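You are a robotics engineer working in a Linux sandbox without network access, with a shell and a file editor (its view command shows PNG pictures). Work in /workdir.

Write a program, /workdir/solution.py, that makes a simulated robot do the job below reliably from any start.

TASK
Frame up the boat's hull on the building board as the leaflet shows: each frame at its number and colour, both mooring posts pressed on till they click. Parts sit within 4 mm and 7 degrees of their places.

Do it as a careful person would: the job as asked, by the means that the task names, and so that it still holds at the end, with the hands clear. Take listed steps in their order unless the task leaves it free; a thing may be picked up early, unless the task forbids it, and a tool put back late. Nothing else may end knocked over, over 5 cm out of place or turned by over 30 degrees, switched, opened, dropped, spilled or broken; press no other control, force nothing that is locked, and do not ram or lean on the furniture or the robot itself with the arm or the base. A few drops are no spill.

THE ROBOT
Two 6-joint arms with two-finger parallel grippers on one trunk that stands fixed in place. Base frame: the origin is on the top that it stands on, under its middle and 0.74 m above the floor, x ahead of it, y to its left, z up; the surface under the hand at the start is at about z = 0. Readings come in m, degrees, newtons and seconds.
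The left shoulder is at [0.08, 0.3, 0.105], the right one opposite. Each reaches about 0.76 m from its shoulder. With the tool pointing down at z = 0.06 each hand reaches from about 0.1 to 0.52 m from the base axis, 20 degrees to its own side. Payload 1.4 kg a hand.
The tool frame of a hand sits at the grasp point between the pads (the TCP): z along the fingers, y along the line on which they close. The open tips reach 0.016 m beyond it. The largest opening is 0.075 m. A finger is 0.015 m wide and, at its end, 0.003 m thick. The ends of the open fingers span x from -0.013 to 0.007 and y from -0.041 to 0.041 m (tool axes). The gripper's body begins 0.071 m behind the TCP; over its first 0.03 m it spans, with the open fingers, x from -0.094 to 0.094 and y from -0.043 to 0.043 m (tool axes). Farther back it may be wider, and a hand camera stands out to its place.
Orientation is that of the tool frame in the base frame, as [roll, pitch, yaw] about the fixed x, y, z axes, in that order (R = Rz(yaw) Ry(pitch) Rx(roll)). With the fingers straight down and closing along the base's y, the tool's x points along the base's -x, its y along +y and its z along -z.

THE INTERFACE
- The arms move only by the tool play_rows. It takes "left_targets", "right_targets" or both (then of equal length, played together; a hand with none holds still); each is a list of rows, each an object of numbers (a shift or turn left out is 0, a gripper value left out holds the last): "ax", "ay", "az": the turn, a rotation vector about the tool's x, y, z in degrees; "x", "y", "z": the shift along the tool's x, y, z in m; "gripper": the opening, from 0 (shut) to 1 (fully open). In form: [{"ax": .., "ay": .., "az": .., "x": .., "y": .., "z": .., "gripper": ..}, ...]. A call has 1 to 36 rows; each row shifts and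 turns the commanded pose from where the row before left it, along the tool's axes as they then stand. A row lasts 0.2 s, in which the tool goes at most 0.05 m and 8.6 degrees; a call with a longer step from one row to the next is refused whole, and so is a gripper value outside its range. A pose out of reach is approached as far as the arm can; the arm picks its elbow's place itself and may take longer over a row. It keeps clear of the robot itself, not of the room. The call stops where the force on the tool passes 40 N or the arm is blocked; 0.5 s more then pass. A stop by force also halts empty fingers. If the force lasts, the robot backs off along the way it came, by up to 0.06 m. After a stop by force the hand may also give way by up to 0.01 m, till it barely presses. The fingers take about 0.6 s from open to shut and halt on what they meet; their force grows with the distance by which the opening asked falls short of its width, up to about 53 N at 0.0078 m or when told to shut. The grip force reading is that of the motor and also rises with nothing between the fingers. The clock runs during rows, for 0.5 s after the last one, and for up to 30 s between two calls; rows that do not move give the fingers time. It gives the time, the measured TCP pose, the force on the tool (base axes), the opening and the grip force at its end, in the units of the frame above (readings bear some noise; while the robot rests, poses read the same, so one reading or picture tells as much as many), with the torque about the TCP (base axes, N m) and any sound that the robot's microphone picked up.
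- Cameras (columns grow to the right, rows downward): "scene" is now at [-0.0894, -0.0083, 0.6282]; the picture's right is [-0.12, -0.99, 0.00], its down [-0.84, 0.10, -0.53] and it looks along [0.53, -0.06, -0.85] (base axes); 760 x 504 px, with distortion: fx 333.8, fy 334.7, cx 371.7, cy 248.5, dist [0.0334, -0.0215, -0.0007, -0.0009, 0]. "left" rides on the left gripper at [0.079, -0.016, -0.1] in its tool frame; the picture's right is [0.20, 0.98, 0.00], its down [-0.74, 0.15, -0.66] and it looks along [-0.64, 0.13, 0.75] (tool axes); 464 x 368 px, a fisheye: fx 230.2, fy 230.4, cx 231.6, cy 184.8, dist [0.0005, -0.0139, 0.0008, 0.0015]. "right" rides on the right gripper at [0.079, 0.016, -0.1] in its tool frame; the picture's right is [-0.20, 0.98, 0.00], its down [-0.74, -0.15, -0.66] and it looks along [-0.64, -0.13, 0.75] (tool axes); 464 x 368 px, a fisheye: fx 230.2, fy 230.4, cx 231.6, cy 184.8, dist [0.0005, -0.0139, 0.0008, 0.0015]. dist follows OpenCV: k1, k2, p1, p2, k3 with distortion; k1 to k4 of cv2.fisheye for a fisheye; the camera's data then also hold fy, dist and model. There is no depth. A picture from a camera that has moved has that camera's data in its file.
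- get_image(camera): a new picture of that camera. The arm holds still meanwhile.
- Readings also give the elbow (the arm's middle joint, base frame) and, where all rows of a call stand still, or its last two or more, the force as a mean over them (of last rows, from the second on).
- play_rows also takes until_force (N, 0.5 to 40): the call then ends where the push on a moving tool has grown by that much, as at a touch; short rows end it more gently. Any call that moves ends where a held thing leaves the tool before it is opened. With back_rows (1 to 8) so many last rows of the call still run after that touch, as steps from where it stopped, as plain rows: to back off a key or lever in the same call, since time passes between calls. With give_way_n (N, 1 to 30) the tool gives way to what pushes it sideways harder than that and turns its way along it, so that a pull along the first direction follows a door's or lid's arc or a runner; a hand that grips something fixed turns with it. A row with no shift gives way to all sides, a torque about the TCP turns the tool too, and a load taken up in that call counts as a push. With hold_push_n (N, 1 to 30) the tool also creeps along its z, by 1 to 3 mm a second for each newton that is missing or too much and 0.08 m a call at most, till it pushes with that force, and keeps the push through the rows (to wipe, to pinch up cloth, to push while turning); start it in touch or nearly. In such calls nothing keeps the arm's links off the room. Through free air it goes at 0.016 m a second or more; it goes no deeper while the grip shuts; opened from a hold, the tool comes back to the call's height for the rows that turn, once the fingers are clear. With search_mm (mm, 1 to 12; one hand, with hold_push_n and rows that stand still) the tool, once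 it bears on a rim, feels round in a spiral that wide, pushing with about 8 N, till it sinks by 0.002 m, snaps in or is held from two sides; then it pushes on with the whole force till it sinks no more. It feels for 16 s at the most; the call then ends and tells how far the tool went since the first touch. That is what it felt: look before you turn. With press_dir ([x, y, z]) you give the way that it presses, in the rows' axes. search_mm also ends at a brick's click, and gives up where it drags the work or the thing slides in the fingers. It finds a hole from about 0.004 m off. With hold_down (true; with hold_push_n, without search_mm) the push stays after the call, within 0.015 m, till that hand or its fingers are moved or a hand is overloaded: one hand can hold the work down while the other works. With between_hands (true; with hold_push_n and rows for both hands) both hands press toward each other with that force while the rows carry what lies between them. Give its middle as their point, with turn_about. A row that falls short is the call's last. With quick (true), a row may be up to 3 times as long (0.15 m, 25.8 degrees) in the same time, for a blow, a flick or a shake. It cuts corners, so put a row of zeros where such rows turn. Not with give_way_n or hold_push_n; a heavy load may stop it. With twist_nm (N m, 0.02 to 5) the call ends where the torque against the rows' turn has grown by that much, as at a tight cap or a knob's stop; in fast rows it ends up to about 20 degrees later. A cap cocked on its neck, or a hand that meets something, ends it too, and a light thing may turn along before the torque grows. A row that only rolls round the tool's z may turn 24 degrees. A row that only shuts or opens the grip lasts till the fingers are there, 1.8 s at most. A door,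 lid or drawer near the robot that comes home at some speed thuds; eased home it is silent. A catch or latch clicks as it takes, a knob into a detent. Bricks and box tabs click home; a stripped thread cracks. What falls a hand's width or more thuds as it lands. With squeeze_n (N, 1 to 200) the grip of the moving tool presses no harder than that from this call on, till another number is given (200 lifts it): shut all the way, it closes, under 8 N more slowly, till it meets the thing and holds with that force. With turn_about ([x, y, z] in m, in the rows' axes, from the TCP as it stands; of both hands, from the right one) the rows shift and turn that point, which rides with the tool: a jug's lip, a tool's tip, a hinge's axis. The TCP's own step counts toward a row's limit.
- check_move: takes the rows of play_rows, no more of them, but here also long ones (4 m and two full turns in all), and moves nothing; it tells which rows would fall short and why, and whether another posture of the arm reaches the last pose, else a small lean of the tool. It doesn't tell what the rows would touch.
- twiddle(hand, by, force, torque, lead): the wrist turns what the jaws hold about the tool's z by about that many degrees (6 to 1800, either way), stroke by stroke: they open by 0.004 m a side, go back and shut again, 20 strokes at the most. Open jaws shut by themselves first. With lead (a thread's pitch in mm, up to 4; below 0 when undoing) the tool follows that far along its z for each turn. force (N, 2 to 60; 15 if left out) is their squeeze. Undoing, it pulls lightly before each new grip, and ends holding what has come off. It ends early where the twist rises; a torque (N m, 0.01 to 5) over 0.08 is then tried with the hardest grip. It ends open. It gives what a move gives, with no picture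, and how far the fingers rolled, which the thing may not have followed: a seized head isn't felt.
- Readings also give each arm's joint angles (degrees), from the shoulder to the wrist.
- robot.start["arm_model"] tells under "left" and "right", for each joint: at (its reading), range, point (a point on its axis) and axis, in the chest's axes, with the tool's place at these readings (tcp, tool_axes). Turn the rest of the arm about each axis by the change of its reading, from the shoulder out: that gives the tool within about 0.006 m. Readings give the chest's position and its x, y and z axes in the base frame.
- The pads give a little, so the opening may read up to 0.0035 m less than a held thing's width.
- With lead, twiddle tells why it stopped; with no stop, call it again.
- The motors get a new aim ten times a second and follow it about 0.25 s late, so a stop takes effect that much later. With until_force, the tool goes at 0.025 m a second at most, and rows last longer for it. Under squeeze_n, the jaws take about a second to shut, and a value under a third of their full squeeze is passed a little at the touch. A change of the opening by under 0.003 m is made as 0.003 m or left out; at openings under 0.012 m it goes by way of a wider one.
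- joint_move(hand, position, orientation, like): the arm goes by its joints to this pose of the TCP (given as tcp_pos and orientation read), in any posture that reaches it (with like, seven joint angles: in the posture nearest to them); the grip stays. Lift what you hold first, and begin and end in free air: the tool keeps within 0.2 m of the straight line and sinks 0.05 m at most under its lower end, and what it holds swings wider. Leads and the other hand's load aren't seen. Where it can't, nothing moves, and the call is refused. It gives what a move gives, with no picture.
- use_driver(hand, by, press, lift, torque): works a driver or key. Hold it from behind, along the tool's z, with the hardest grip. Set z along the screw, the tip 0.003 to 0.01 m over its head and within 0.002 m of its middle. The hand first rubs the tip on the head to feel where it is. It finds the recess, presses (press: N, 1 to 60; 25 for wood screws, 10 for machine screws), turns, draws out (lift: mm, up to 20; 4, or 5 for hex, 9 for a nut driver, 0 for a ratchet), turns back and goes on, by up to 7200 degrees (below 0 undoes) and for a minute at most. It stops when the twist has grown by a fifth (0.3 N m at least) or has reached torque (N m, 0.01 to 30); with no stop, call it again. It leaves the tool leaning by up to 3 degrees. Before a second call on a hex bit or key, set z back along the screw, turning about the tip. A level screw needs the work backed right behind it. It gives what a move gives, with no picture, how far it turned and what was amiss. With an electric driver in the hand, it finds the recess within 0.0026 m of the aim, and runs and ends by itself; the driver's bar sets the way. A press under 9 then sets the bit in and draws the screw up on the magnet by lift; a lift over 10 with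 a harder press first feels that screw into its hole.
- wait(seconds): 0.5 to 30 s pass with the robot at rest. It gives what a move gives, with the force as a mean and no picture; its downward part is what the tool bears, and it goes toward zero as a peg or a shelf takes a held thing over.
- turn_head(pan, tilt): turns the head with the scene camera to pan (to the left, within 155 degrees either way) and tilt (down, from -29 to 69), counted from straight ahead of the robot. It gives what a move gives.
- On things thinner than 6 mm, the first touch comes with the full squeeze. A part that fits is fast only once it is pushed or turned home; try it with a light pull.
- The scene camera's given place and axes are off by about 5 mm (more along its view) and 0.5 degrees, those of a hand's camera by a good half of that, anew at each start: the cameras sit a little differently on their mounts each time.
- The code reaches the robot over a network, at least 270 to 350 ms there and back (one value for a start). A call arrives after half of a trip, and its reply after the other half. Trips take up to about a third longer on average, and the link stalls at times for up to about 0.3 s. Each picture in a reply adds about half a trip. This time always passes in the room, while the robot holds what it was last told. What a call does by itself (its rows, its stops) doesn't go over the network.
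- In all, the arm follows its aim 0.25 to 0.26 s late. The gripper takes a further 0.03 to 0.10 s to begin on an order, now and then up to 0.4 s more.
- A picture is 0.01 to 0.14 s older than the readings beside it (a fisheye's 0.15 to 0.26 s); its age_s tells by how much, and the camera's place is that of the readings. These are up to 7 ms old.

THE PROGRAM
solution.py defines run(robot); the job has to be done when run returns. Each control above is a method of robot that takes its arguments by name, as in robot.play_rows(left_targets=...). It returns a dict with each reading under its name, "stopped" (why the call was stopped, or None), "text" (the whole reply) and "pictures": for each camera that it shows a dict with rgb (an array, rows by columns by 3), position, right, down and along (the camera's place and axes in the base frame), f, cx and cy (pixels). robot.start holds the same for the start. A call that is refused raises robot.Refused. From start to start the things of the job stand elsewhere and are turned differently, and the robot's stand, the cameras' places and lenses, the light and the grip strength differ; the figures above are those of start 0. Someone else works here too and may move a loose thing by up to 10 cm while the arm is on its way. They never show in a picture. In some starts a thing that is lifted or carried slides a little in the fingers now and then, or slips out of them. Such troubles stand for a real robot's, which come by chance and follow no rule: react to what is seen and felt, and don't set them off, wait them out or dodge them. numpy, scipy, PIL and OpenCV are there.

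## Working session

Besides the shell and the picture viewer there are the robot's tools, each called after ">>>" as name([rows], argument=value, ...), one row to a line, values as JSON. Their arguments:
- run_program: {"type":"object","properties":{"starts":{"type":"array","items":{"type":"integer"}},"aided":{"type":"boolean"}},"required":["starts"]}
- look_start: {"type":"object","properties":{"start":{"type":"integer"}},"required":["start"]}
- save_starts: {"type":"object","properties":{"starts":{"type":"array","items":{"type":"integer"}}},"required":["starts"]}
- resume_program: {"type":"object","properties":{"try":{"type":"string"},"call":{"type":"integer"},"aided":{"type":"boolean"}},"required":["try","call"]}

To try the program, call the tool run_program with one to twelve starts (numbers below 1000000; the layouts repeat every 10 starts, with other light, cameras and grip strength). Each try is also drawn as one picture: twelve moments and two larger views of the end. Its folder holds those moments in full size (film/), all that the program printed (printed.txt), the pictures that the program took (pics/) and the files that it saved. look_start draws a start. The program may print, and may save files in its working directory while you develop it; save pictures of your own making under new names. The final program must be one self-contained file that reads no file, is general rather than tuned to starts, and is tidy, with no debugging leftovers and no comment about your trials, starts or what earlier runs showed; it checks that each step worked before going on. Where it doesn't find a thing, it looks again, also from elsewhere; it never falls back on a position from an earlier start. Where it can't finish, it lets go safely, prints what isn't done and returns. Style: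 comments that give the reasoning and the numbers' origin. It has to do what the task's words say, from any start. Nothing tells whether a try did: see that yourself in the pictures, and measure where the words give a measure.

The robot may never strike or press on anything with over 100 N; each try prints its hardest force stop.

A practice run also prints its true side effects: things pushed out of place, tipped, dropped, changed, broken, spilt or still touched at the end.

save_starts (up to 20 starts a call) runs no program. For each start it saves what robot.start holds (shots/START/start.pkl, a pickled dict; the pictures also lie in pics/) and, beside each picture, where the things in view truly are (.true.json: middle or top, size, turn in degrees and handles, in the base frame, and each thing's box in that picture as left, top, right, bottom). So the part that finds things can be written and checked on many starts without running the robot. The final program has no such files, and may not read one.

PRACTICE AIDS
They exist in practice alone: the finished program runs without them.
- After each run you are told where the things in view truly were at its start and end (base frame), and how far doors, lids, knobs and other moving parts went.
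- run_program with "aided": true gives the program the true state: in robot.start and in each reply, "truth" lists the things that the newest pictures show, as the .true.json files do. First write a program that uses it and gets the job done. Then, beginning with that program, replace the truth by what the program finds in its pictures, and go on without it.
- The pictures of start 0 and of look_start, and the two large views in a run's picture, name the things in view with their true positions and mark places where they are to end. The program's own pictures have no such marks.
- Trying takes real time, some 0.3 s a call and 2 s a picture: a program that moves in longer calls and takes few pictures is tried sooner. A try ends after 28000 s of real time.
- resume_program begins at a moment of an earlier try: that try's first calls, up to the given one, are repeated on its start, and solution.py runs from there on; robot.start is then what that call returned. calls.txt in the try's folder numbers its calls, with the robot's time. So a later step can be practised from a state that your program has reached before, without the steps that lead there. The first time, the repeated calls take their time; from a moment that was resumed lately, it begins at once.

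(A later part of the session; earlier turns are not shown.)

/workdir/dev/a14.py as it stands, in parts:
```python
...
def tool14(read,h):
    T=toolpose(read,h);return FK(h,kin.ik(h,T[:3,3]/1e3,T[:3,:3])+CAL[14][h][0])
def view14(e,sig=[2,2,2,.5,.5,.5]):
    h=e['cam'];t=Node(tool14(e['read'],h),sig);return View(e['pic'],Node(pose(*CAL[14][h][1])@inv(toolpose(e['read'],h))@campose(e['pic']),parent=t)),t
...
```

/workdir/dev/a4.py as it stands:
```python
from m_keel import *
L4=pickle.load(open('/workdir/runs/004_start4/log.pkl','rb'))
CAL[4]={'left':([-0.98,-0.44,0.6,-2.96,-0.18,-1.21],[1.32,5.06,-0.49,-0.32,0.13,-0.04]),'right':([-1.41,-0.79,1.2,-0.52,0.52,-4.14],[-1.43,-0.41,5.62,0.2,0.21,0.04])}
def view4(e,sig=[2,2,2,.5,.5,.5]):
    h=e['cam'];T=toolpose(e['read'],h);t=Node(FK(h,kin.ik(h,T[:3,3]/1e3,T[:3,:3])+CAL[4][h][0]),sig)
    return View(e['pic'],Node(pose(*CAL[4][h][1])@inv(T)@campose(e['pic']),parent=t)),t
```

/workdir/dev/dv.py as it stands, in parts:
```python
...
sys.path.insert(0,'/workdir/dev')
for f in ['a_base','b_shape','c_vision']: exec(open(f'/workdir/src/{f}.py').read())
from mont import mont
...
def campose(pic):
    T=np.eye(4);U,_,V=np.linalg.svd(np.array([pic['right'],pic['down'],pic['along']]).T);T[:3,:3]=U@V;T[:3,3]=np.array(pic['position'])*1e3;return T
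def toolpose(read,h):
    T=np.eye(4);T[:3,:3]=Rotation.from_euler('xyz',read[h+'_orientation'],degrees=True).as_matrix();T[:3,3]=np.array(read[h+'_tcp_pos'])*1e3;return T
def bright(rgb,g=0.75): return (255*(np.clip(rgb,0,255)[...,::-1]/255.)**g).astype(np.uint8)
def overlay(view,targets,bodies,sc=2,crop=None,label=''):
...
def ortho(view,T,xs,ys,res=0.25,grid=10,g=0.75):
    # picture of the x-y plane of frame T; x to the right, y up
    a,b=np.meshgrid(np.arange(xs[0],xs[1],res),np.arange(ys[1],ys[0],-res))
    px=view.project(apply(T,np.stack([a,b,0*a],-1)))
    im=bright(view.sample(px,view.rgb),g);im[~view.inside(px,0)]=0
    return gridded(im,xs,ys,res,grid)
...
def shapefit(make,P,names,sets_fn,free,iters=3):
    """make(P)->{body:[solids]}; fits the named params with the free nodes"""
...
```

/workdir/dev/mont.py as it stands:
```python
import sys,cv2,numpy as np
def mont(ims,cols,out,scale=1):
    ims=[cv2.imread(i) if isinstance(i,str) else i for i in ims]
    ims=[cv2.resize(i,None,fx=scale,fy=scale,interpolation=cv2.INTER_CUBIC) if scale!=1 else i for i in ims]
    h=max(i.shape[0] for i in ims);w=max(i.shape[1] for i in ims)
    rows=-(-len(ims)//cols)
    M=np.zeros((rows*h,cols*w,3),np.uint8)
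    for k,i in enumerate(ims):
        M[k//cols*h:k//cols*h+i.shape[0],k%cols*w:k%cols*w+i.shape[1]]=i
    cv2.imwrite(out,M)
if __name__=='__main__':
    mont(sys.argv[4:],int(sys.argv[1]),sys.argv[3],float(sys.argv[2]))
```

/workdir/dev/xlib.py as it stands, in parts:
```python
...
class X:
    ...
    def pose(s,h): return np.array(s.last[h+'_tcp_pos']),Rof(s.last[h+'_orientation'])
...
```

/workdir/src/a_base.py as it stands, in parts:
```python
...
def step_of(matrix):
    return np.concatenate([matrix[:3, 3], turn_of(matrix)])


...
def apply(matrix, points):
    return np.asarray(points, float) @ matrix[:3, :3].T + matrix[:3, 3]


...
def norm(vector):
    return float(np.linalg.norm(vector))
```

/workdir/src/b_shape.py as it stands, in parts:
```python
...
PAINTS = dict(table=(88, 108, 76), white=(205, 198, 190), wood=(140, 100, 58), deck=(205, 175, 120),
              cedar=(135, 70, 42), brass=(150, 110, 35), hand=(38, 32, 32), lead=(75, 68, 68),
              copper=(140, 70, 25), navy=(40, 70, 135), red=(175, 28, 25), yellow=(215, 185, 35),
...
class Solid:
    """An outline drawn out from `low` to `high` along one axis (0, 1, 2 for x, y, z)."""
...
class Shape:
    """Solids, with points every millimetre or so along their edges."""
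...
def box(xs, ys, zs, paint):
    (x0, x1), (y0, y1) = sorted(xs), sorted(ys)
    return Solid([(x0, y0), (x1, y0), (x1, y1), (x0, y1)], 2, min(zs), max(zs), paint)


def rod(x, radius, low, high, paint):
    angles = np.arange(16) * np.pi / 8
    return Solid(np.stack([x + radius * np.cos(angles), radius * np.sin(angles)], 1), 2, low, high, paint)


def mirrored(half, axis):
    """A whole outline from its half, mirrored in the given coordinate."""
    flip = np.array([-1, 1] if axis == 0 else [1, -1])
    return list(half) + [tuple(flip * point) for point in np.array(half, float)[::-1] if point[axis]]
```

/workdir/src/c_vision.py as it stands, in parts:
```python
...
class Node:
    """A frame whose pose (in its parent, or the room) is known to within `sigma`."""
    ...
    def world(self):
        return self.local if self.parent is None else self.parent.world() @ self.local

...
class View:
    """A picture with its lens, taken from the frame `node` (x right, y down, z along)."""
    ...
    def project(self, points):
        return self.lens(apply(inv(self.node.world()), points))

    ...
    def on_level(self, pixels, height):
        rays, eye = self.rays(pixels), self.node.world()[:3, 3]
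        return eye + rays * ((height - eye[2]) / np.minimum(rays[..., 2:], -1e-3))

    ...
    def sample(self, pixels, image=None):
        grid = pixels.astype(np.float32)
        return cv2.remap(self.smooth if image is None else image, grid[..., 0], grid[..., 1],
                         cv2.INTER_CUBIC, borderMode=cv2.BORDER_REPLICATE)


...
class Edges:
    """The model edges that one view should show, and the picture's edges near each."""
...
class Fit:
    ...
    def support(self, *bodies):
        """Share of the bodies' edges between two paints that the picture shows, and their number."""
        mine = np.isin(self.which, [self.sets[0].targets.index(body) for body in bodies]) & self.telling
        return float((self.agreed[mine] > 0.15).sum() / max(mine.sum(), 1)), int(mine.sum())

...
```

View /workdir/tmp/a.png

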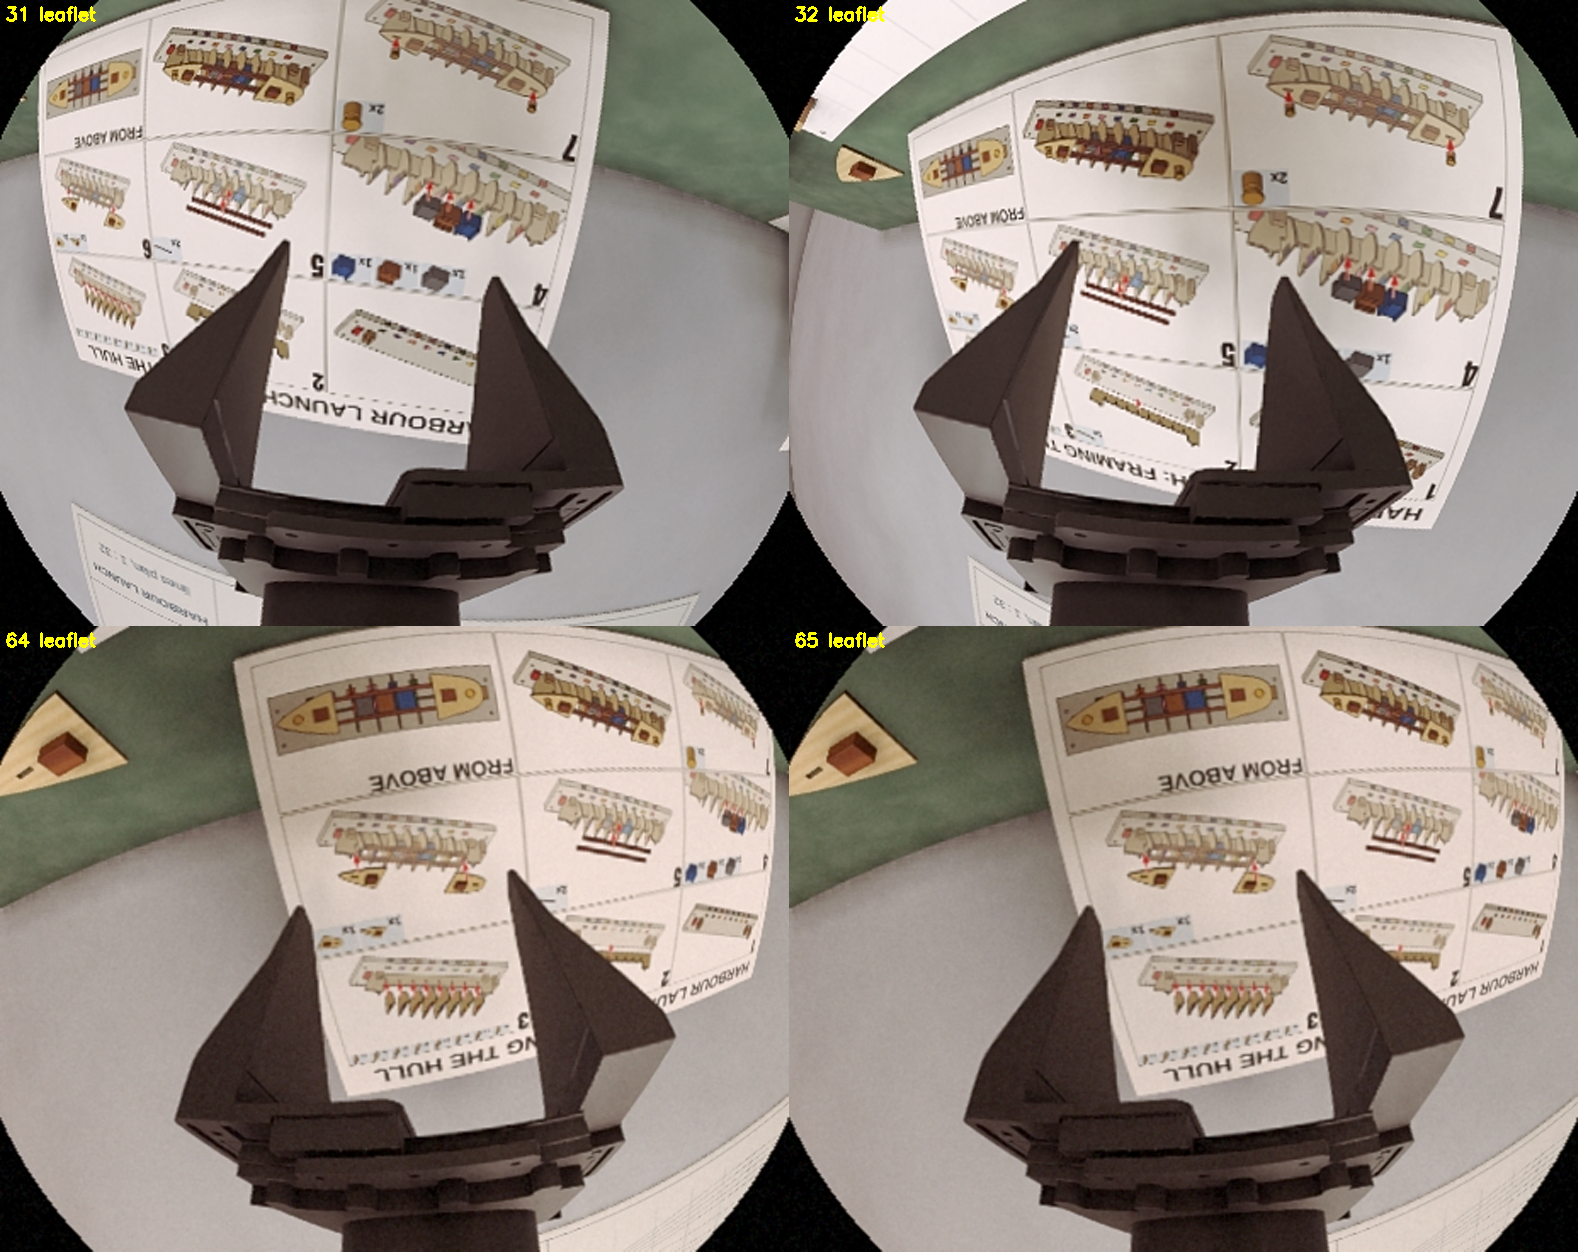

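```bash
cd /workdir/dev; cat > t10.py <<'E'
from a4 import *
ims=[]
for i in range(56,len(L6)):
    e=L6[i]
    if e['cam']!='left': continue
    v,t=view14(e);T=tool14(e['read'],'right');eye=apply(inv(T),v.node.world()[:3,3]);print(i,eye)
    if abs(eye[1])>abs(eye[0]-0): ims.append(ortho(v,T@pose(y=np.sign(eye[1])*16)@XZ,(-120,130),(-220,30),0.48,20,0.45))
    else: ims.append(ortho(v,T@pose(x=79)@YZ,(-125,125),(-220,30),0.48,20,0.45))
mont(ims,3,'../tmp/a.png')
E
python3 t10.py
```

```text
56 [ 36.14 304.47 -72.53]
57 [ 37.22 304.19 -71.41]
58 [-185.74  244.    -68.49]
59 [-306.57   41.75  -74.53]
60 [-306.87   39.71  -74.36]
61 [283.98 119.06 -72.53]
```

View /workdir/tmp/a.png

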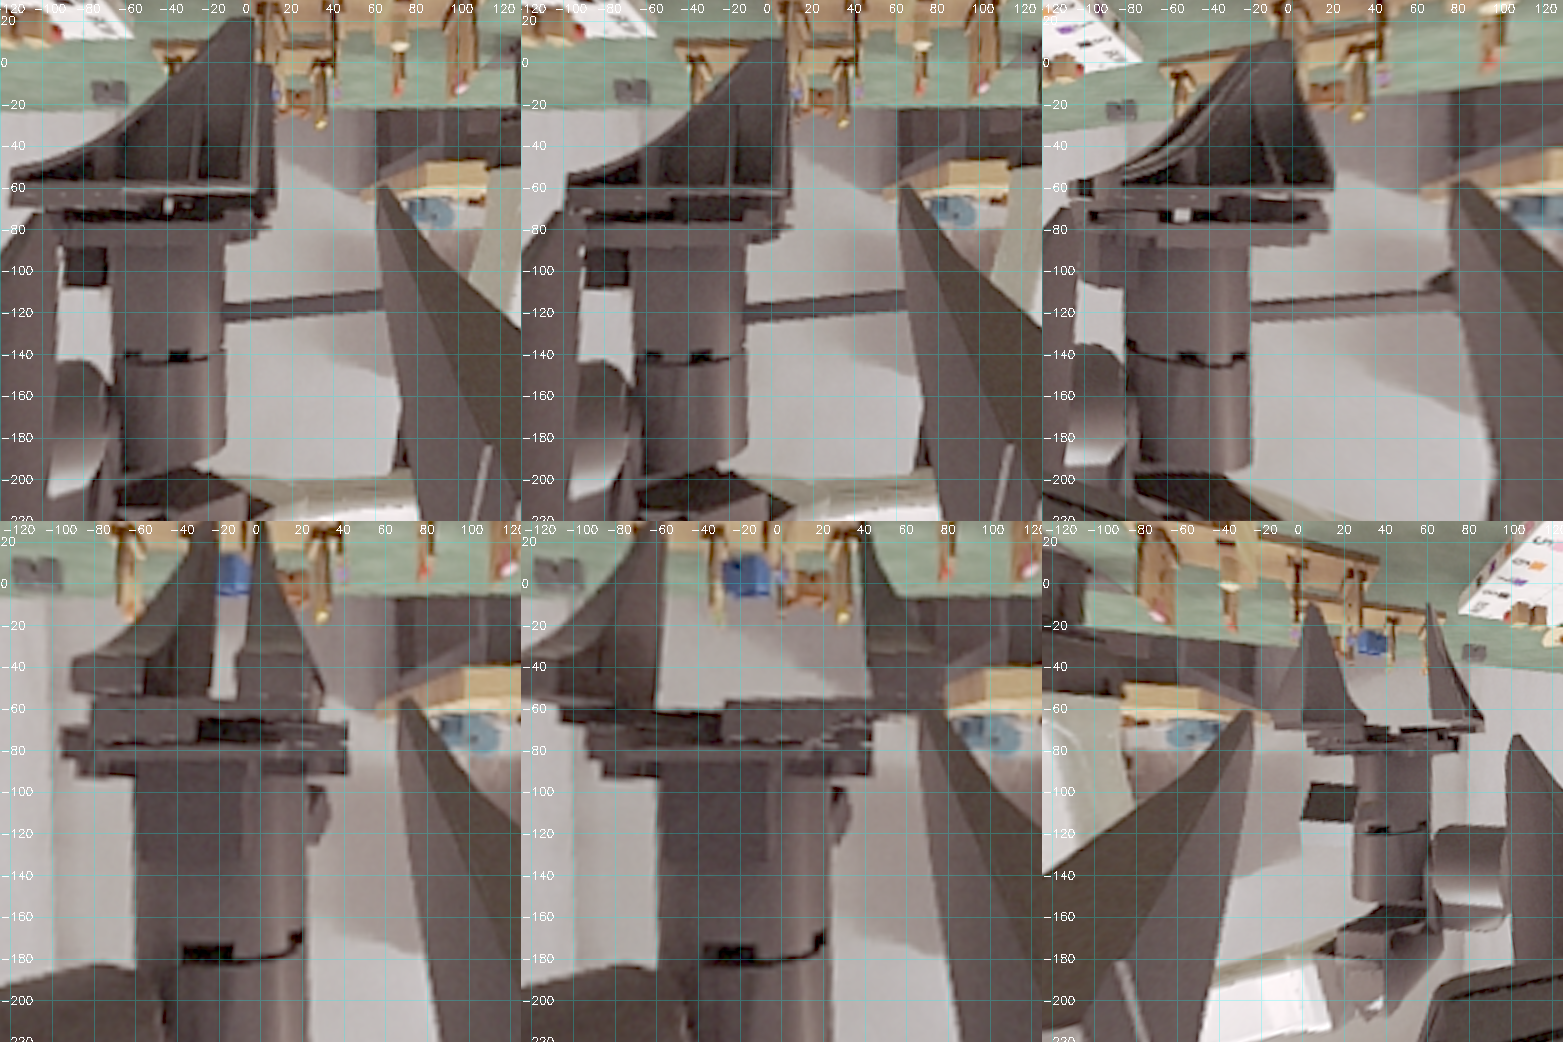

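```bash
cd /workdir; cat > src/d_parts.py <<'E'
# ---------------------------------------------------------------- the kit
# All sizes were measured by fitting these outlines to close pictures of the parts.
# In the boat's frame x points to the bow, y away from the robot and z up.

COLOURS = ["red", "yellow", "green", "blue", "pink", "orange", "purple", "black"]  # frames 1 to 8
BEAMS = [78, 94, 106, 114, 110, 100, 86, 66]
STATIONS = np.arange(-140.0, 141.0, 40.0)
BOARD_TOP, KEEL_TOP, SHEER, PEG_X, NOTCH_Y = 16.0, 40.0, 66.0, 168.0, 24.0
RACK_PITCH = 46.0


def board_shape():
    solids = [box((-220, 220), (-60, 60), (0, BOARD_TOP), "white"),
              box((-203.7, -190.7), (-15, 15), (BOARD_TOP, 58), "wood"),
              box((181, 195.6), (-15, 15), (BOARD_TOP, 25), "red")]
    for x, colour in zip(STATIONS, COLOURS):
        solids += [box((x - 8, x + 8), (-40.8, -28.7), (15, BOARD_TOP + 0.1), colour),
                   box((x - 8, x + 8), (-60.1, -59), (2.5, 13.5), colour)]
    return Shape(solids + [box(xs, (side * 3.7, side * 16.8), (BOARD_TOP, 38), "wood")
                           for xs in ((-176, -156), (148, 168)) for side in (1, -1)])


def keel_shape():
    def tab(x):
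        return [(x - 9, SHEER), (x - 9, 70), (x + 9, 70), (x + 9, SHEER)]

    outline = [(-190, 0), (-190, SHEER), *tab(-PEG_X), (-152, SHEER), (-152, KEEL_TOP)]
    for x in STATIONS:
        outline += [(x - 3.45, KEEL_TOP), (x - 2.3, 37), (x - 2.3, 20), (x + 2.3, 20), (x + 2.3, 37), (x + 3.45, KEEL_TOP)]
    outline += [(152, KEEL_TOP), (152, SHEER), *tab(PEG_X), (207, SHEER), (203, 48.5), (194.2, 28), (180, 10), (180, 0)]
    return Shape([Solid(outline, 1, -3, 3, "wood")] + [rod(x, 2.75, 70, 81, "wood") for x in (-PEG_X, PEG_X)])


def stand_shape():
    solids = [box((-130, 130), (-90, 19.5), (0, 8), "wood")]
    for end in (1, -1):
        solids.append(box((end * 115, end * 127.6), (-89.9, -23), (8, 18), "wood"))
        solids += [box((end * 112, end * 127.6), (side * 3.7, side * 13.4), (8, 21.6), "wood") for side in (1, -1)]
    return Shape(solids)


def frame_shape(index):
    """A frame lies across the boat, so its outline is in y and z."""
    flare = [(0.55, 0), (0.78, 8), (0.87, 17), (0.953, 29), (0.988, 44), (1, 60)]
    half = [(3.3, 14), (3.3, 0)] + [(share * BEAMS[index] / 2, z) for share, z in flare]
    if 0 < index < 7:
        half += [(NOTCH_Y + 4.9, 60), (NOTCH_Y + 4.9, 50), (NOTCH_Y - 4.9, 50), (NOTCH_Y - 4.9, 60)]
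    return Shape([Solid(mirrored(half, 0), 0, -2, 2, "wood"), box((-2.1, 2.1), (-11, 11), (47, 60.1), COLOURS[index])])


def rack_shape():
    """The origin is under the first slot; the others follow along x."""
    rails = [box((k * RACK_PITCH + side * 2.5, k * RACK_PITCH + side * 8.3), (-30, 30), (10, 20.5), "wood")
             for k in range(4) for side in (1, -1)]
    return Shape([box((-16, 154), (-45, 45), (0, 10), "wood")] + rails)


def bed_shape(paint):
    height = 24 if paint == "lead" else 26
    solids = [Solid(mirrored([(3.5, 10), (3.5, 0), (18, 0), (18, height)], 0), 0, -16.5, 16.5, paint)]
    if paint == "copper":
        solids += [box((-16.5, 16.5), (side * 11.3, side * 18), (height, 32), paint) for side in (1, -1)]
    if paint == "navy":
        solids += [box((side * 12, side * 16.5), (-18, 18), (height, 31), paint) for side in (1, -1)]
    return Shape(solids)


def deck_shape(end):
    """The foredeck (end 1) or afterdeck (-1), with the origin under its slot."""
    half = ([(-72.5, 45), (-42, 39), (-15, 30.5), (12, 19.7), (30, 10.6), (43, 1.6)] if end > 0 else
            [(72.5, 49), (30, 41.3), (6, 36.3), (-12, 29), (-22, 19.7), (-26, 10.4)])
    return Shape([Solid(mirrored(half, 1), 2, 0, 3.9, "char"), Solid(mirrored(half, 1), 2, 3.9, 4, "deck"),
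                  box((-end * 31, -end * 58.6), (-13, 13), (4, 16), "cedar"),
                  box((-9.2, 9.2), (-3.3, 3.3), (3.5, 4.05), "lead")])


def stringer_shape():
    return Shape([box((-137, 137), (-4, 4), (0, 10), "cedar")])


def post_shape():
    return Shape([rod(0, 7.4, 0, 13, "brass"), rod(0, 5.5, 13, 18, "brass"), rod(0, 8.4, 18.5, 21, "brass")])


E
sed -i 's/cedar=(135, 70, 42),/cedar=(135, 70, 42), char=(70, 40, 20),/' src/b_shape.py
sed -i "s/\['a_base','b_shape','c_vision'\]/['a_base','b_shape','c_vision','d_parts']/" dev/dv.py
cat > dev/lay.py <<'E'
from dv import *
import json
def start(s): return pickle.load(open(f'/workdir/shots/{s}/start.pkl','rb'))
def truth(s): return json.load(open(glob.glob(f'/workdir/shots/{s}/pics/*scene*.true.json')[0]))['things']
if __name__=='__main__':
    BS=board_shape();out={};ims=[]
    for s in range(20):
        p=start(s)['pictures']['scene'];v=View(p,Node(campose(p)))
        # white mask in top view
        a,b=np.meshgrid(np.arange(350,600,2.),np.arange(-350,450,2.),indexing='ij');top=v.sample(v.project(np.stack([a,b,a*0+16],-1)))
        red=(top[...,0]>2.2*top[...,1])&(top[...,0]>2.2*top[...,2])&(top[...,0]>70)
        w=(top.min(-1)>0.72*top.max(-1))&(top.min(-1)>120)
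        k=np.zeros((81,241),np.float32)-1;k[10:-10,10:-10]=1;k[-10:]=0
        sc=cv2.filter2D(w.astype(np.float32)*2-1,-1,k);i,j=np.unravel_index(sc.argmax(),sc.shape)
        B=Node(pose(a[i,j],b[i,j],0,az=-90),[8,8,.01,.01,.01,2],shape=BS)
        for r in(14,8): f=fit([v],[B],[B],[B],reach=r,tries=6)
        print(s,a[i,j],b[i,j],step_of(B.local),f.support(B));out[s]=B.local
        if s<10: ims.append(overlay(v,[B],[B],1)[:330,120:640])
    pickle.dump(out,open('../tmp/boards.pkl','wb'));mont(ims,3,'../tmp/a.png')
E
cd dev; python3 lay.py
```

```text
0 436.0 -52.0 [437.56 -50.14   0.     0.    -0.   -90.39] (0.983739837398374, 246)
1 492.0 -2.0 [492.83   1.13  -0.     0.    -0.   -90.05] (0.9402390438247012, 251)
2 494.0 8.0 [495.21   9.19   0.     0.    -0.   -89.2 ] (0.9772727272727273, 220)
3 502.0 6.0 [502.55   7.01   0.     0.    -0.   -89.57] (0.9710144927536232, 276)
4 492.0 -2.0 [492.09  -1.7   -0.     0.     0.   -90.38] (0.9962546816479401, 267)
5 498.0 2.0 [499.36   3.77   0.     0.    -0.   -89.95] (0.9959349593495935, 246)
6 444.0 -52.0 [445.75 -53.16   0.     0.    -0.   -89.58] (0.9829059829059829, 234)
7 432.0 -48.0 [432.37 -46.67   0.     0.    -0.   -90.34] (1.0, 234)
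8 452.0 158.0 [453.96 159.16   0.     0.    -0.   -89.89] (0.8055555555555556, 252)
9 488.0 4.0 [489.43   4.42   0.     0.    -0.   -89.74] (0.9963768115942029, 276)
10 442.0 -56.0 [444.68 -48.83   0.     0.    -0.   -90.45] (0.8191881918819188, 271)
11 484.0 6.0 [484.23   6.4    0.     0.    -0.   -90.25] (0.9642857142857143, 280)
12 496.0 -2.0 [496.69  -1.14   0.     0.    -0.   -90.21] (0.937037037037037, 270)
13 502.0 8.0 [502.95  12.37   0.     0.    -0.   -89.06] (0.9594594594594594, 222)
14 492.0 0.0 [493.25   0.02   0.     0.    -0.   -90.39] (0.9956140350877193, 228)
15 474.0 4.0 [475.15   3.77  -0.    -0.     0.   -89.74] (0.9920948616600791, 253)
16 446.0 -50.0 [445.85 -48.46   0.     0.    -0.   -89.93] (0.983739837398374, 246)
17 430.0 -46.0 [431.63 -43.68  -0.    -0.     0.   -89.62] (0.96, 300)
18 438.0 156.0 [437.36 155.97   0.     0.     0.   -89.92] (0.9649122807017544, 228)
19 500.0 -8.0 [500.93  -2.41   0.     0.    -0.   -89.61] (0.8680851063829788, 235)
```

View /workdir/tmp/a.png

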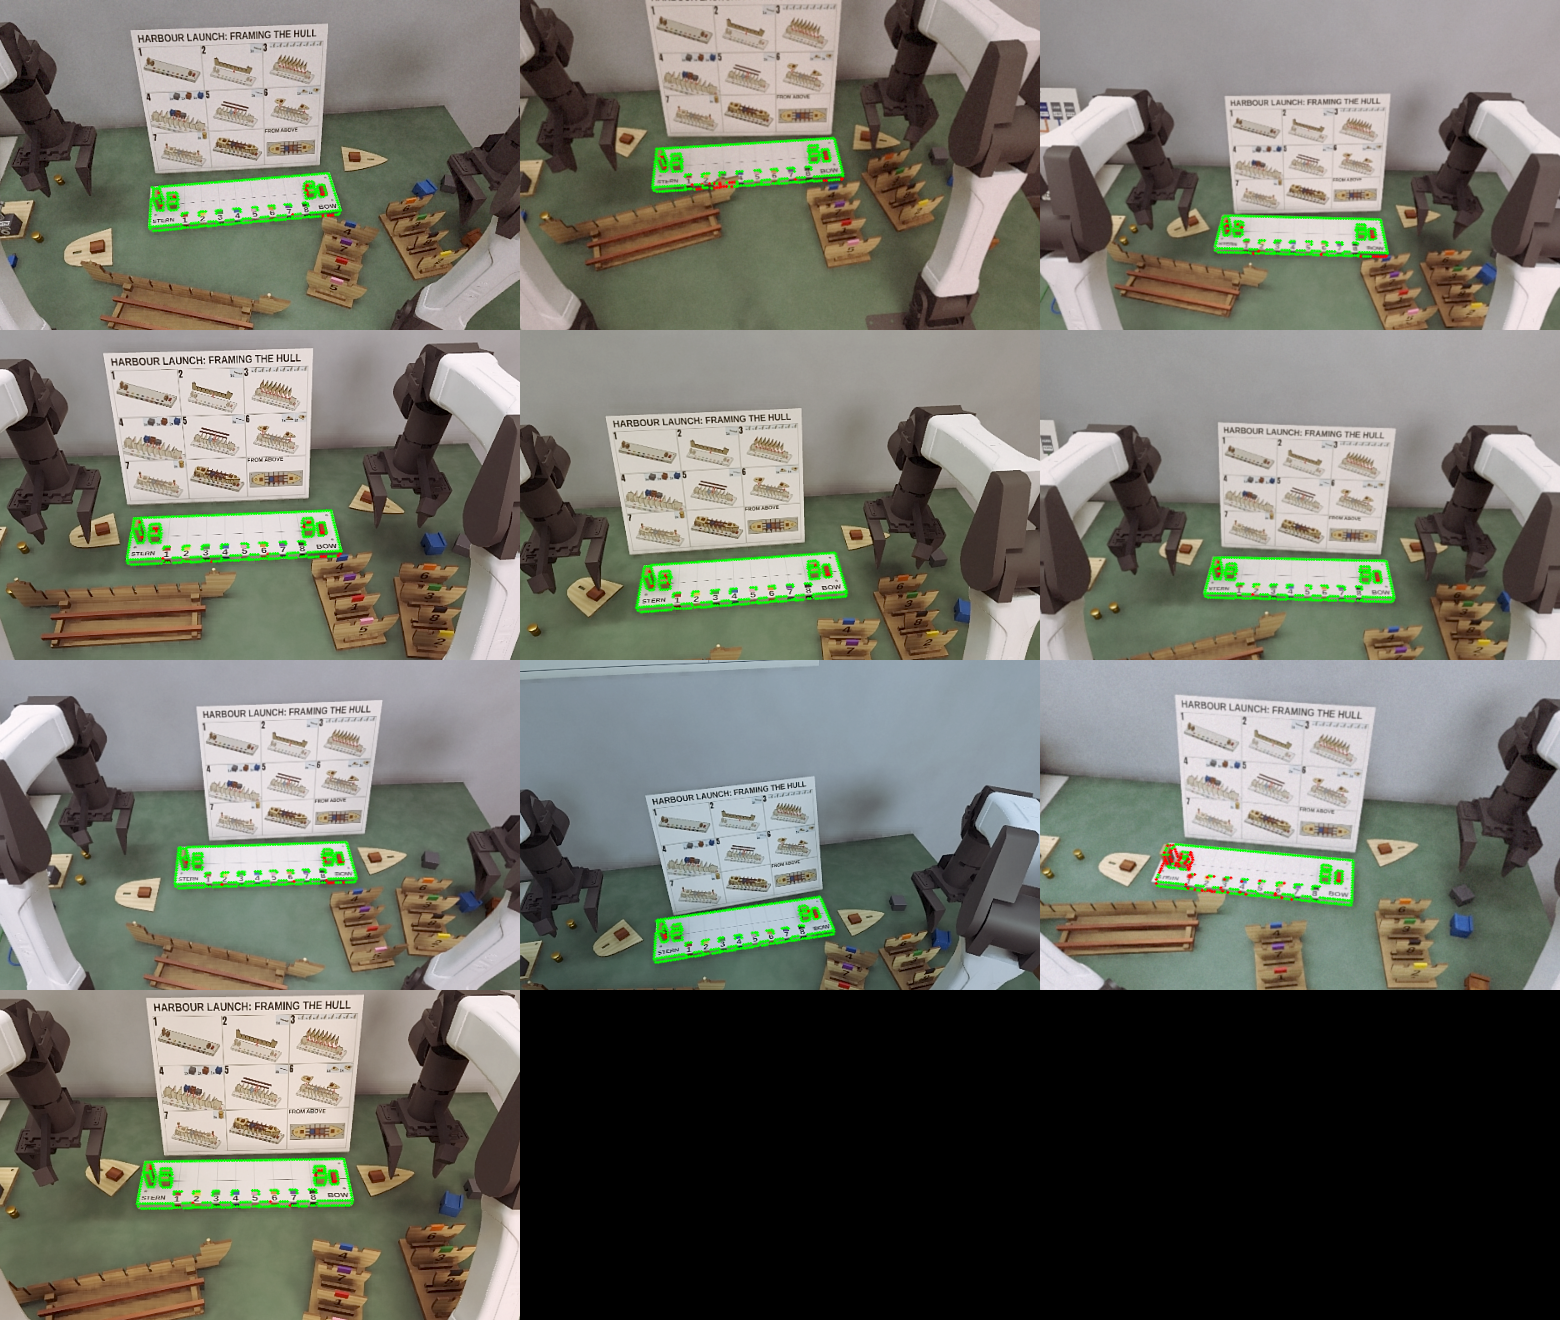

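```bash
cd /workdir/dev; cat > t11.py <<'E'
from lay import *
Bs=pickle.load(open('../tmp/boards.pkl','rb'))
C={0:[(131,30),(327,24),(320,164),(155,172)],3:[(103,353),(313,349),(309,498),(127,504)],9:[(146,996),(364,995),(349,1154),(164,1154)],5:[(1218,422),(1395,428),(1385,555),(1223,548)],6:[(197,707),(382,701),(364,835),(209,841)],8:[(1175,695),(1375,708),(1358,852),(1184,838)]}
for s,c in C.items():
    p=start(s)['pictures']['scene'];v=View(p,Node(campose(p)));c=np.array(c,float)-[520*(s%3)-120,330*(s//3)]
    foot=v.on_level(c[2:],0);w=norm(foot[0]-foot[1]);hs=np.arange(100,400,1.)
    h=hs[np.argmin([abs(norm(np.diff(v.on_level(c[:2],h),axis=0))-w) for h in hs])]
    print(s,apply(inv(Bs[s]),np.vstack([foot,v.on_level(c[:2],h)])).round().tolist())
for s in range(10):
    print(s,step_of(Bs[s])[:2].round(),' '.join(f"{t['name'].split()[-1][:5]}({t['centre'][0]*1e3:.0f},{t['centre'][1]*1e3:.0f},{t['yaw']:.0f})" for i,t in enumerate(truth(s)) if i not in(2,3,6,7)))
E
python3 t11.py
```

```text
0 [[213.0, 108.0, -0.0], [-218.0, 126.0, -0.0], [-213.0, 291.0, 258.0], [219.0, 272.0, 258.0]]
3 [[182.0, 120.0, -0.0], [-246.0, 122.0, -0.0], [-247.0, 277.0, 263.0], [181.0, 274.0, 263.0]]
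9 [[241.0, 90.0, -0.0], [-184.0, 99.0, -0.0], [-185.0, 253.0, 265.0], [240.0, 249.0, 265.0]]
5 [[227.0, 97.0, -0.0], [-206.0, 110.0, -0.0], [-209.0, 287.0, 258.0], [224.0, 268.0, 258.0]]
6 [[281.0, 97.0, -0.0], [-143.0, 94.0, -0.0], [-144.0, 247.0, 263.0], [280.0, 255.0, 263.0]]
8 [[234.0, 104.0, -0.0], [-205.0, 99.0, -0.0], [-212.0, 273.0, 260.0], [228.0, 270.0, 260.0]]
0 [438. -50.] keel(206,85,-108) frame(181,-198,-116) frame(306,-258,-116) frame(216,-420,-83) frame(353,-402,-83) bed(267,-535,-71) bed(419,-482,-74) saddl(434,-553,-116) strin(132,113,-108) strin(168,95,-108) fored(550,-379,-99) after(341,298,-83)
1 [493.   1.] keel(351,214,-77) frame(219,-191,-84) frame(356,-177,-84) frame(298,-351,-75) frame(432,-315,-75) bed(233,-480,-94) bed(397,-485,-124) saddl(470,-463,-94) strin(273,199,-77) strin(313,203,-77) fored(547,-333,-106) after(606,319,-115)
2 [495.   9.] keel(356,266,-100) frame(239,-227,-76) frame(373,-195,-76) frame(258,-358,-84) frame(396,-343,-84) bed(270,-457,-94) bed(375,-444,-54) saddl(449,-504,-119) strin(279,283,-100) strin(318,270,-100) fored(582,-337,-85) after(518,318,-54)
3 [503.   7.] keel(339,197,-89) frame(235,-214,-84) frame(373,-200,-84) frame(206,-336,-98) frame(343,-355,-98) bed(355,-493,-119) bed(440,-413,-89) saddl(435,-476,-124) strin(259,200,-89) strin(300,194,-89) fored(578,-338,-122) after(519,304,-74)
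4 [492.  -2.] keel(274,208,-90) frame(182,-176,-96) frame(320,-191,-96) frame(278,-333,-87) frame(415,-326,-87) bed(300,-508,-77) bed(356,-450,-111) saddl(515,-454,-84) strin(195,211,-90) strin(235,205,-90) fored(614,-318,-91) after(493,331,-125)
5 [499.   4.] keel(275,215,-72) frame(173,-203,-83) frame(310,-186,-83) frame(287,-351,-90) frame(425,-351,-90) bed(304,-443,-64) bed(428,-478,-88) saddl(530,-437,-76) strin(199,193,-72) strin(239,200,-72) fored(613,-337,-82) after(586,319,-99)
6 [446. -53.] keel(187,49,-106) frame(169,-256,-84) frame(307,-242,-84) frame(193,-386,-97) frame(330,-402,-97) bed(280,-564,-111) bed(303,-506,-77) saddl(431,-466,-107) strin(112,74,-106) strin(149,58,-106) fored(452,-361,-82) after(365,261,-93)
7 [432. -47.] keel(289,205,-100) frame(166,-201,-120) frame(286,-269,-120) frame(158,-410,-87) frame(296,-404,-87) bed(146,-493,-82) bed(305,-516,-118) saddl(440,-470,-101) strin(212,222,-100) strin(250,209,-100) fored(413,-365,-85) after(463,271,-55)
8 [454. 159.] keel(297,380,-81) frame(135,46,-77) frame(269,76,-77) frame(217,-182,-83) frame(354,-166,-83) bed(212,-296,-102) bed(344,-289,-96) saddl(426,-304,-62) strin(219,371,-81) strin(259,371,-81) fored(561,-172,-70) after(427,464,-101)
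9 [489.   4.] keel(257,219,-78) frame(152,-141,-103) frame(286,-173,-103) frame(187,-345,-87) frame(324,-339,-87) bed(340,-478,-60) bed(417,-413,-112) saddl(458,-479,-94) strin(179,206,-78) strin(220,208,-78) fored(506,-311,-80) after(528,299,-119)
```

```bash
cd /workdir
grep -h -B1 -A1 DESYNC runs/005_start14/printed.txt | head -12 | cut -c1-420; grep -h -A1 -B1 DESYNC runs/006_start14/printed.txt | head -8 | cut -c1-520; head -5 runs/006_start14/calls.txt | cut -c1-200; python3 - <<'E'
import pickle
L=pickle.load(open('/workdir/runs/006_start14/log.pkl','rb'))
print(L[5]['read']['text']); print({k:v for k,v in L[5]['pic'].items() if k!='rgb'}); print(L[5]['read'].keys())
d=pickle.load(open('/workdir/shots/0/start.pkl','rb'));print(d['arm_model']['left'])
E
```

```text
go left [0.4096 0.4269 0.045 ] err mm [ 2.5  4.8 11.4] deg [ 2.6 -1.  -1.3] stop stopped in row 13 (left hand): the force on the tool passed its limit at 40 N (the readings are from after the stop); the commanded pose is now the measured one t 72.8 F [-0.5, -0.6, 5.7] w 0.075 0.1 []
DESYNC ["left joints allow a turn about the tool's z of: [120.0, -120.0]", 'stops so far: 1, the hardest at 40 N', 'stopped in row 13 (left hand): the force on the tool passed its limit at 40 N (the readings are from after the stop); the commanded pose is now the measured one'] [-19.9, -0.4, 0.0, 128.6, 9.9, 90.9, -2.2]
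pic 20 left post
1 0.2 s get_image
2 3.1 s play_rows
3 3.4 s get_image
4 5.8 s play_rows
5 6.1 s get_image
time: 14.2
left_tcp_pos: [0.2281, 0.0567, 0.0998]
left_orientation: [-179.4, 24.8, 179.8]
left_force: [-1.1, 1.2, -2.2]
left_wrist_torque: [-0.04, 0.0, -0.03]
left_width: 0.075
left_gripper_force: 0.0
left_joint angles: [60.2, -2.1, 0.0, 112.2, 56.4, 111.0, 57.3]
left_elbow: [0.0651, 0.2908, 0.3691]
right_tcp_pos: [0.3997, -0.2972, 0.1309]
right_orientation: [179.5, 0.5, -179.7]
right_force: [0.3, 0.3, -0.1]
right_wrist_torque: [-0.02, 0.01, 0.02]
right_width: 0.075
right_gripper_force: 0.0
right_joint angles: [0.2, 24.9, 0.0, 72.8, 81.9, 89.5, -0.1]
right_elbow: [0.1912, -0.299, 0.3451]
left joints allow a turn about the tool's z of: [190.0, -60.0]
chest position: [-0.0001, 0.0001, 0.1048]
chest axes: [[1.0, 0.0, 0.0], [0.0, 1.0, 0.0], [0.0, 0.0, 1.0]]
head pan, tilt: [-1.7, 47.9]
{'position': array([0.1149, 0.0421, 0.1575]), 'right': array([-0.1765,  0.9796, -0.0955]), 'down': array([0.395 , 0.1593, 0.9048]), 'along': array([ 0.9016,  0.122 , -0.4151]), 'f': 230.2, 'cx': 231.6, 'cy': 184.8, 'fy': 230.4, 'dist': array([ 0.0005, -0.0139,  0.0008,  0.0015]), 'model': 'fisheye', 'age_s': 0.164}
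dict_keys(['stopped', 'text', 'time', 'left_tcp_pos', 'left_orientation', 'left_force', 'left_wrist_torque', 'left_width', 'left_gripper_force', 'left_joint angles', 'left_elbow', 'right_tcp_pos', 'right_orientation', 'right_force', 'right_wrist_torque', 'right_width', 'right_gripper_force', 'right_joint angles', 'right_elbow', "left joints allow a turn about the tool's z of", 'chest position', 'chest axes', 'head pan, tilt', 'truth'])
{'at': [0.23, 24.87, 0.0, 72.88, 81.81, 89.51, 0.65], 'range': [[-148.0, 173.0], [-88.0, 118.0], [0.0, 0.0], [2.0, 175.0], [-88.0, 88.0], [2.0, 178.0], [-118.0, 118.0]], 'point': [[0.06, 0.3, -0.0409], [0.08, 0.2999, 0.0], [0.08, 0.2999, 0.0], [0.191, 0.2995, 0.2395], [0.4419, 0.2985, 0.266], [0.482, 0.2983, 0.1923], [0.4427, 0.2982, 0.1567]], 'axis': [[0.0, 0.0, -1.0], [0.004, 1.0, 0.0], [0.0, 0.0, 0.0], [0.004, 1.0, 0.0], [0.004, 1.0, 0.0], [1.0, -0.004, 0.0077], [-0.0077, 0.0086, 0.9999]], 'slides': [False, False, False, False, False, False, False], 'tcp': [0.3997, 0.2967, 0.0253], 'tool_axes': [[-0.9999, -0.0073, -0.0076], [-0.0073, 0.9999, -0.0087], [0.0077, -0.0086, -0.9999]]}
```

```bash
cd /workdir/dev; python3 - <<'E'
from lay import *
ims=[]
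for s in (0,2,6,8,10,16):
    p=start(s)['pictures'];ims.append(bright(p['scene']['rgb'])[:,:330]); 
a=np.hstack(ims[:4])
b=np.hstack([cv2.resize(bright(start(s)['pictures']['left']['rgb']),(440,349)) for s in (0,2,6)])
cv2.imwrite('../tmp/a.png',np.vstack([a,b]))
E
```

```text
(no output)
```

View /workdir/tmp/a.png

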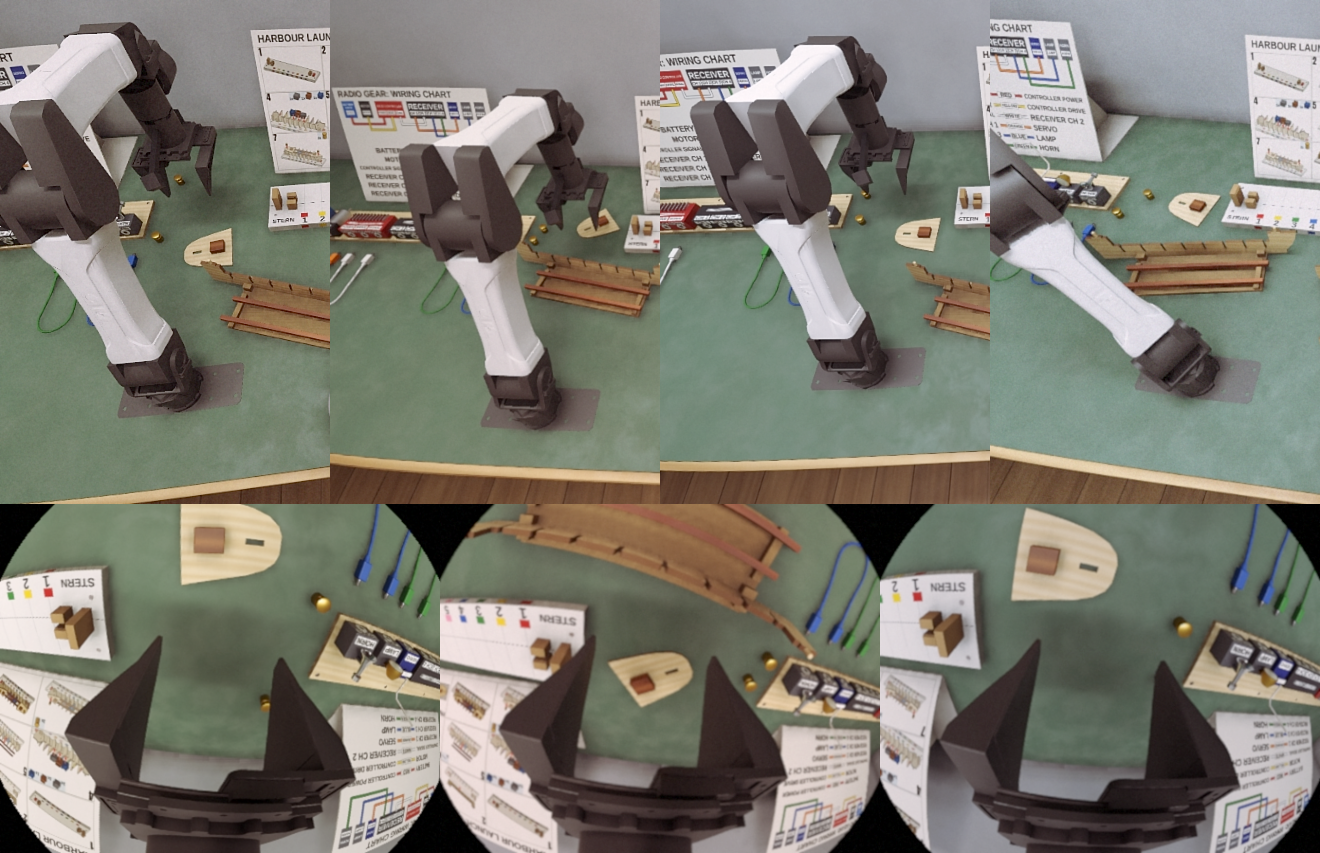

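```bash
cd /workdir/dev; cat > m_fing2.py <<'E'
from a4 import *
from lay import start
PG=dict(x=7.,tip=16,i0=0.3,t0=1.8,t1=4,t2=7.5,t3=14,t4=21,f0=-10,f1=-22,f2=-37,f3=-56,f4=-75,i1=0.5,i2=1)
def finger2(P,s):
    g=type('P',(),P)
    return [Solid([(s*g.i0,g.tip),(s*g.t0,g.tip),(s*g.t1,0),(s*g.t2,-16),(s*g.t3,-34),(s*g.t4,-50),(s*g.i2,-50)],0,g.x-.2,g.x,'hand'),
            Solid([(g.x-.2,g.tip),(g.f0,g.tip),(g.f1,0),(g.f2,-16),(g.f3,-34),(g.f4,-46),(g.x-.2,-46)],1,*sorted((s*g.i1,s*(g.i1+.2))),'hand')]
if __name__=='__main__':
    sets=[];F=[];free=[];groups=[]
    for s in range(20):
        d=start(s)
        for h in('left','right'):
            es=[dict(pic=d['pictures'][h],read=d,cam=h)]
            if s==14: es+=L5[26:31]+L6[26:31] if h=='left' else L5[59:64]
            groups.append((h,es))
    SH={s:Shape(finger2(PG,s)) for s in(1,-1)}
    for h,es in groups:
        t=Node(pose(z=3000,ax=180));m=inv(toolpose(es[0]['read'],h))@campose(es[0]['pic']);cam=Node(m,[2.2,2.2,3,.3,.3,.3],parent=t);free.append(cam)
        for e in es:
            w=e['read'][h+'_width']*500
            fs=[Node(pose(y=s*w),parent=t,shape=SH[s]) for s in(1,-1)];F+=[(f,s) for f,s in zip(fs,(1,-1))]
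            sets.append((View(e['pic'],cam),fs))
            if e is es[0]: fit([sets[-1][0]],fs,fs,[cam],reach=14,tries=4)
    print(np.array([step_of(c.prior) for c in free[:8]]))
    def mk():
        S=[Edges(v,fs,fs,5) for v,fs in sets]
        for e in S:
            bad=(e.paints[0]==e.paints[1])|(e.local[:,2]<-44);e.quality[bad]=0
        return S
    for k in range(2):
        shapefit(lambda P:{f:finger2(P,s) for f,s in F},PG,[k for k in PG if k not in('i2',)],mk,free,3)
    D=np.array([step_of(inv(c.prior)@c.local) for c in free]);print(D[0::2].mean(0),D[1::2].mean(0),D.std(0));print(D[[8,9,28,29]])
    mont([overlay(v,fs,fs,2.2)[290:640,230:760] for v,fs in [sets[k] for k in (0,1,5,28,29,31,33,41,44)]],3,'../tmp/a.png')
E
time python3 m_fing2.py
```

```text
[[  79.22  -16.61  -99.71  -34.4   -28.04   74.74]
 [  79.4    16.59 -100.45  -29.52  -36.33   96.93]
 [  78.34  -16.29  -99.96  -34.28  -27.89   74.69]
 [  78.13   15.71 -100.44  -29.54  -36.19   96.88]
 [  78.92  -16.82  -99.81  -34.41  -27.87   74.69]
 [  79.27   16.6  -100.08  -29.46  -36.17   96.78]
 [  78.56  -15.68  -99.66  -34.36  -28.04   74.75]
 [  77.84   16.02 -100.54  -29.45  -36.26   96.82]]
x=8.40(0.39), tip=16.60(0.29), i0=-0.86(0.07), t0=1.68(0.09), t1=4.55(0.08), t2=7.75(0.11), t3=15.37(0.13), t4=21.86(0.14), f0=-5.38(0.45), f1=-19.57(0.49), f2=-29.76(0.48), f3=-42.18(0.46), f4=-45.67(0.63), i1=0.69(0.05)
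x=8.46(0.38), tip=14.81(0.27), i0=-0.90(0.06), t0=2.05(0.08), t1=4.68(0.07), t2=7.76(0.10), t3=15.34(0.13), t4=21.83(0.13), f0=-5.11(0.46), f1=-18.02(0.48), f2=-28.36(0.47), f3=-40.68(0.47), f4=-45.74(0.59), i1=0.52(0.04)
[ 0.86  1.22 -1.6   0.16  0.19 -0.23] [ 0.33  0.29 -1.29  0.19 -0.07  0.31] [1.8  1.77 3.37 0.17 0.17 0.32]
[[ 4.92 -0.36 -2.6   0.26  0.39 -0.16]
 [-0.31 -1.68  3.05  0.23 -0.12  0.35]
 [ 0.85 -2.47 -3.28 -0.61  0.28  0.33]
 [-4.04 -1.26 -3.02  0.42 -0.21  0.04]]
real	0m21.054s
user	0m27.863s
sys	0m0.520s
```

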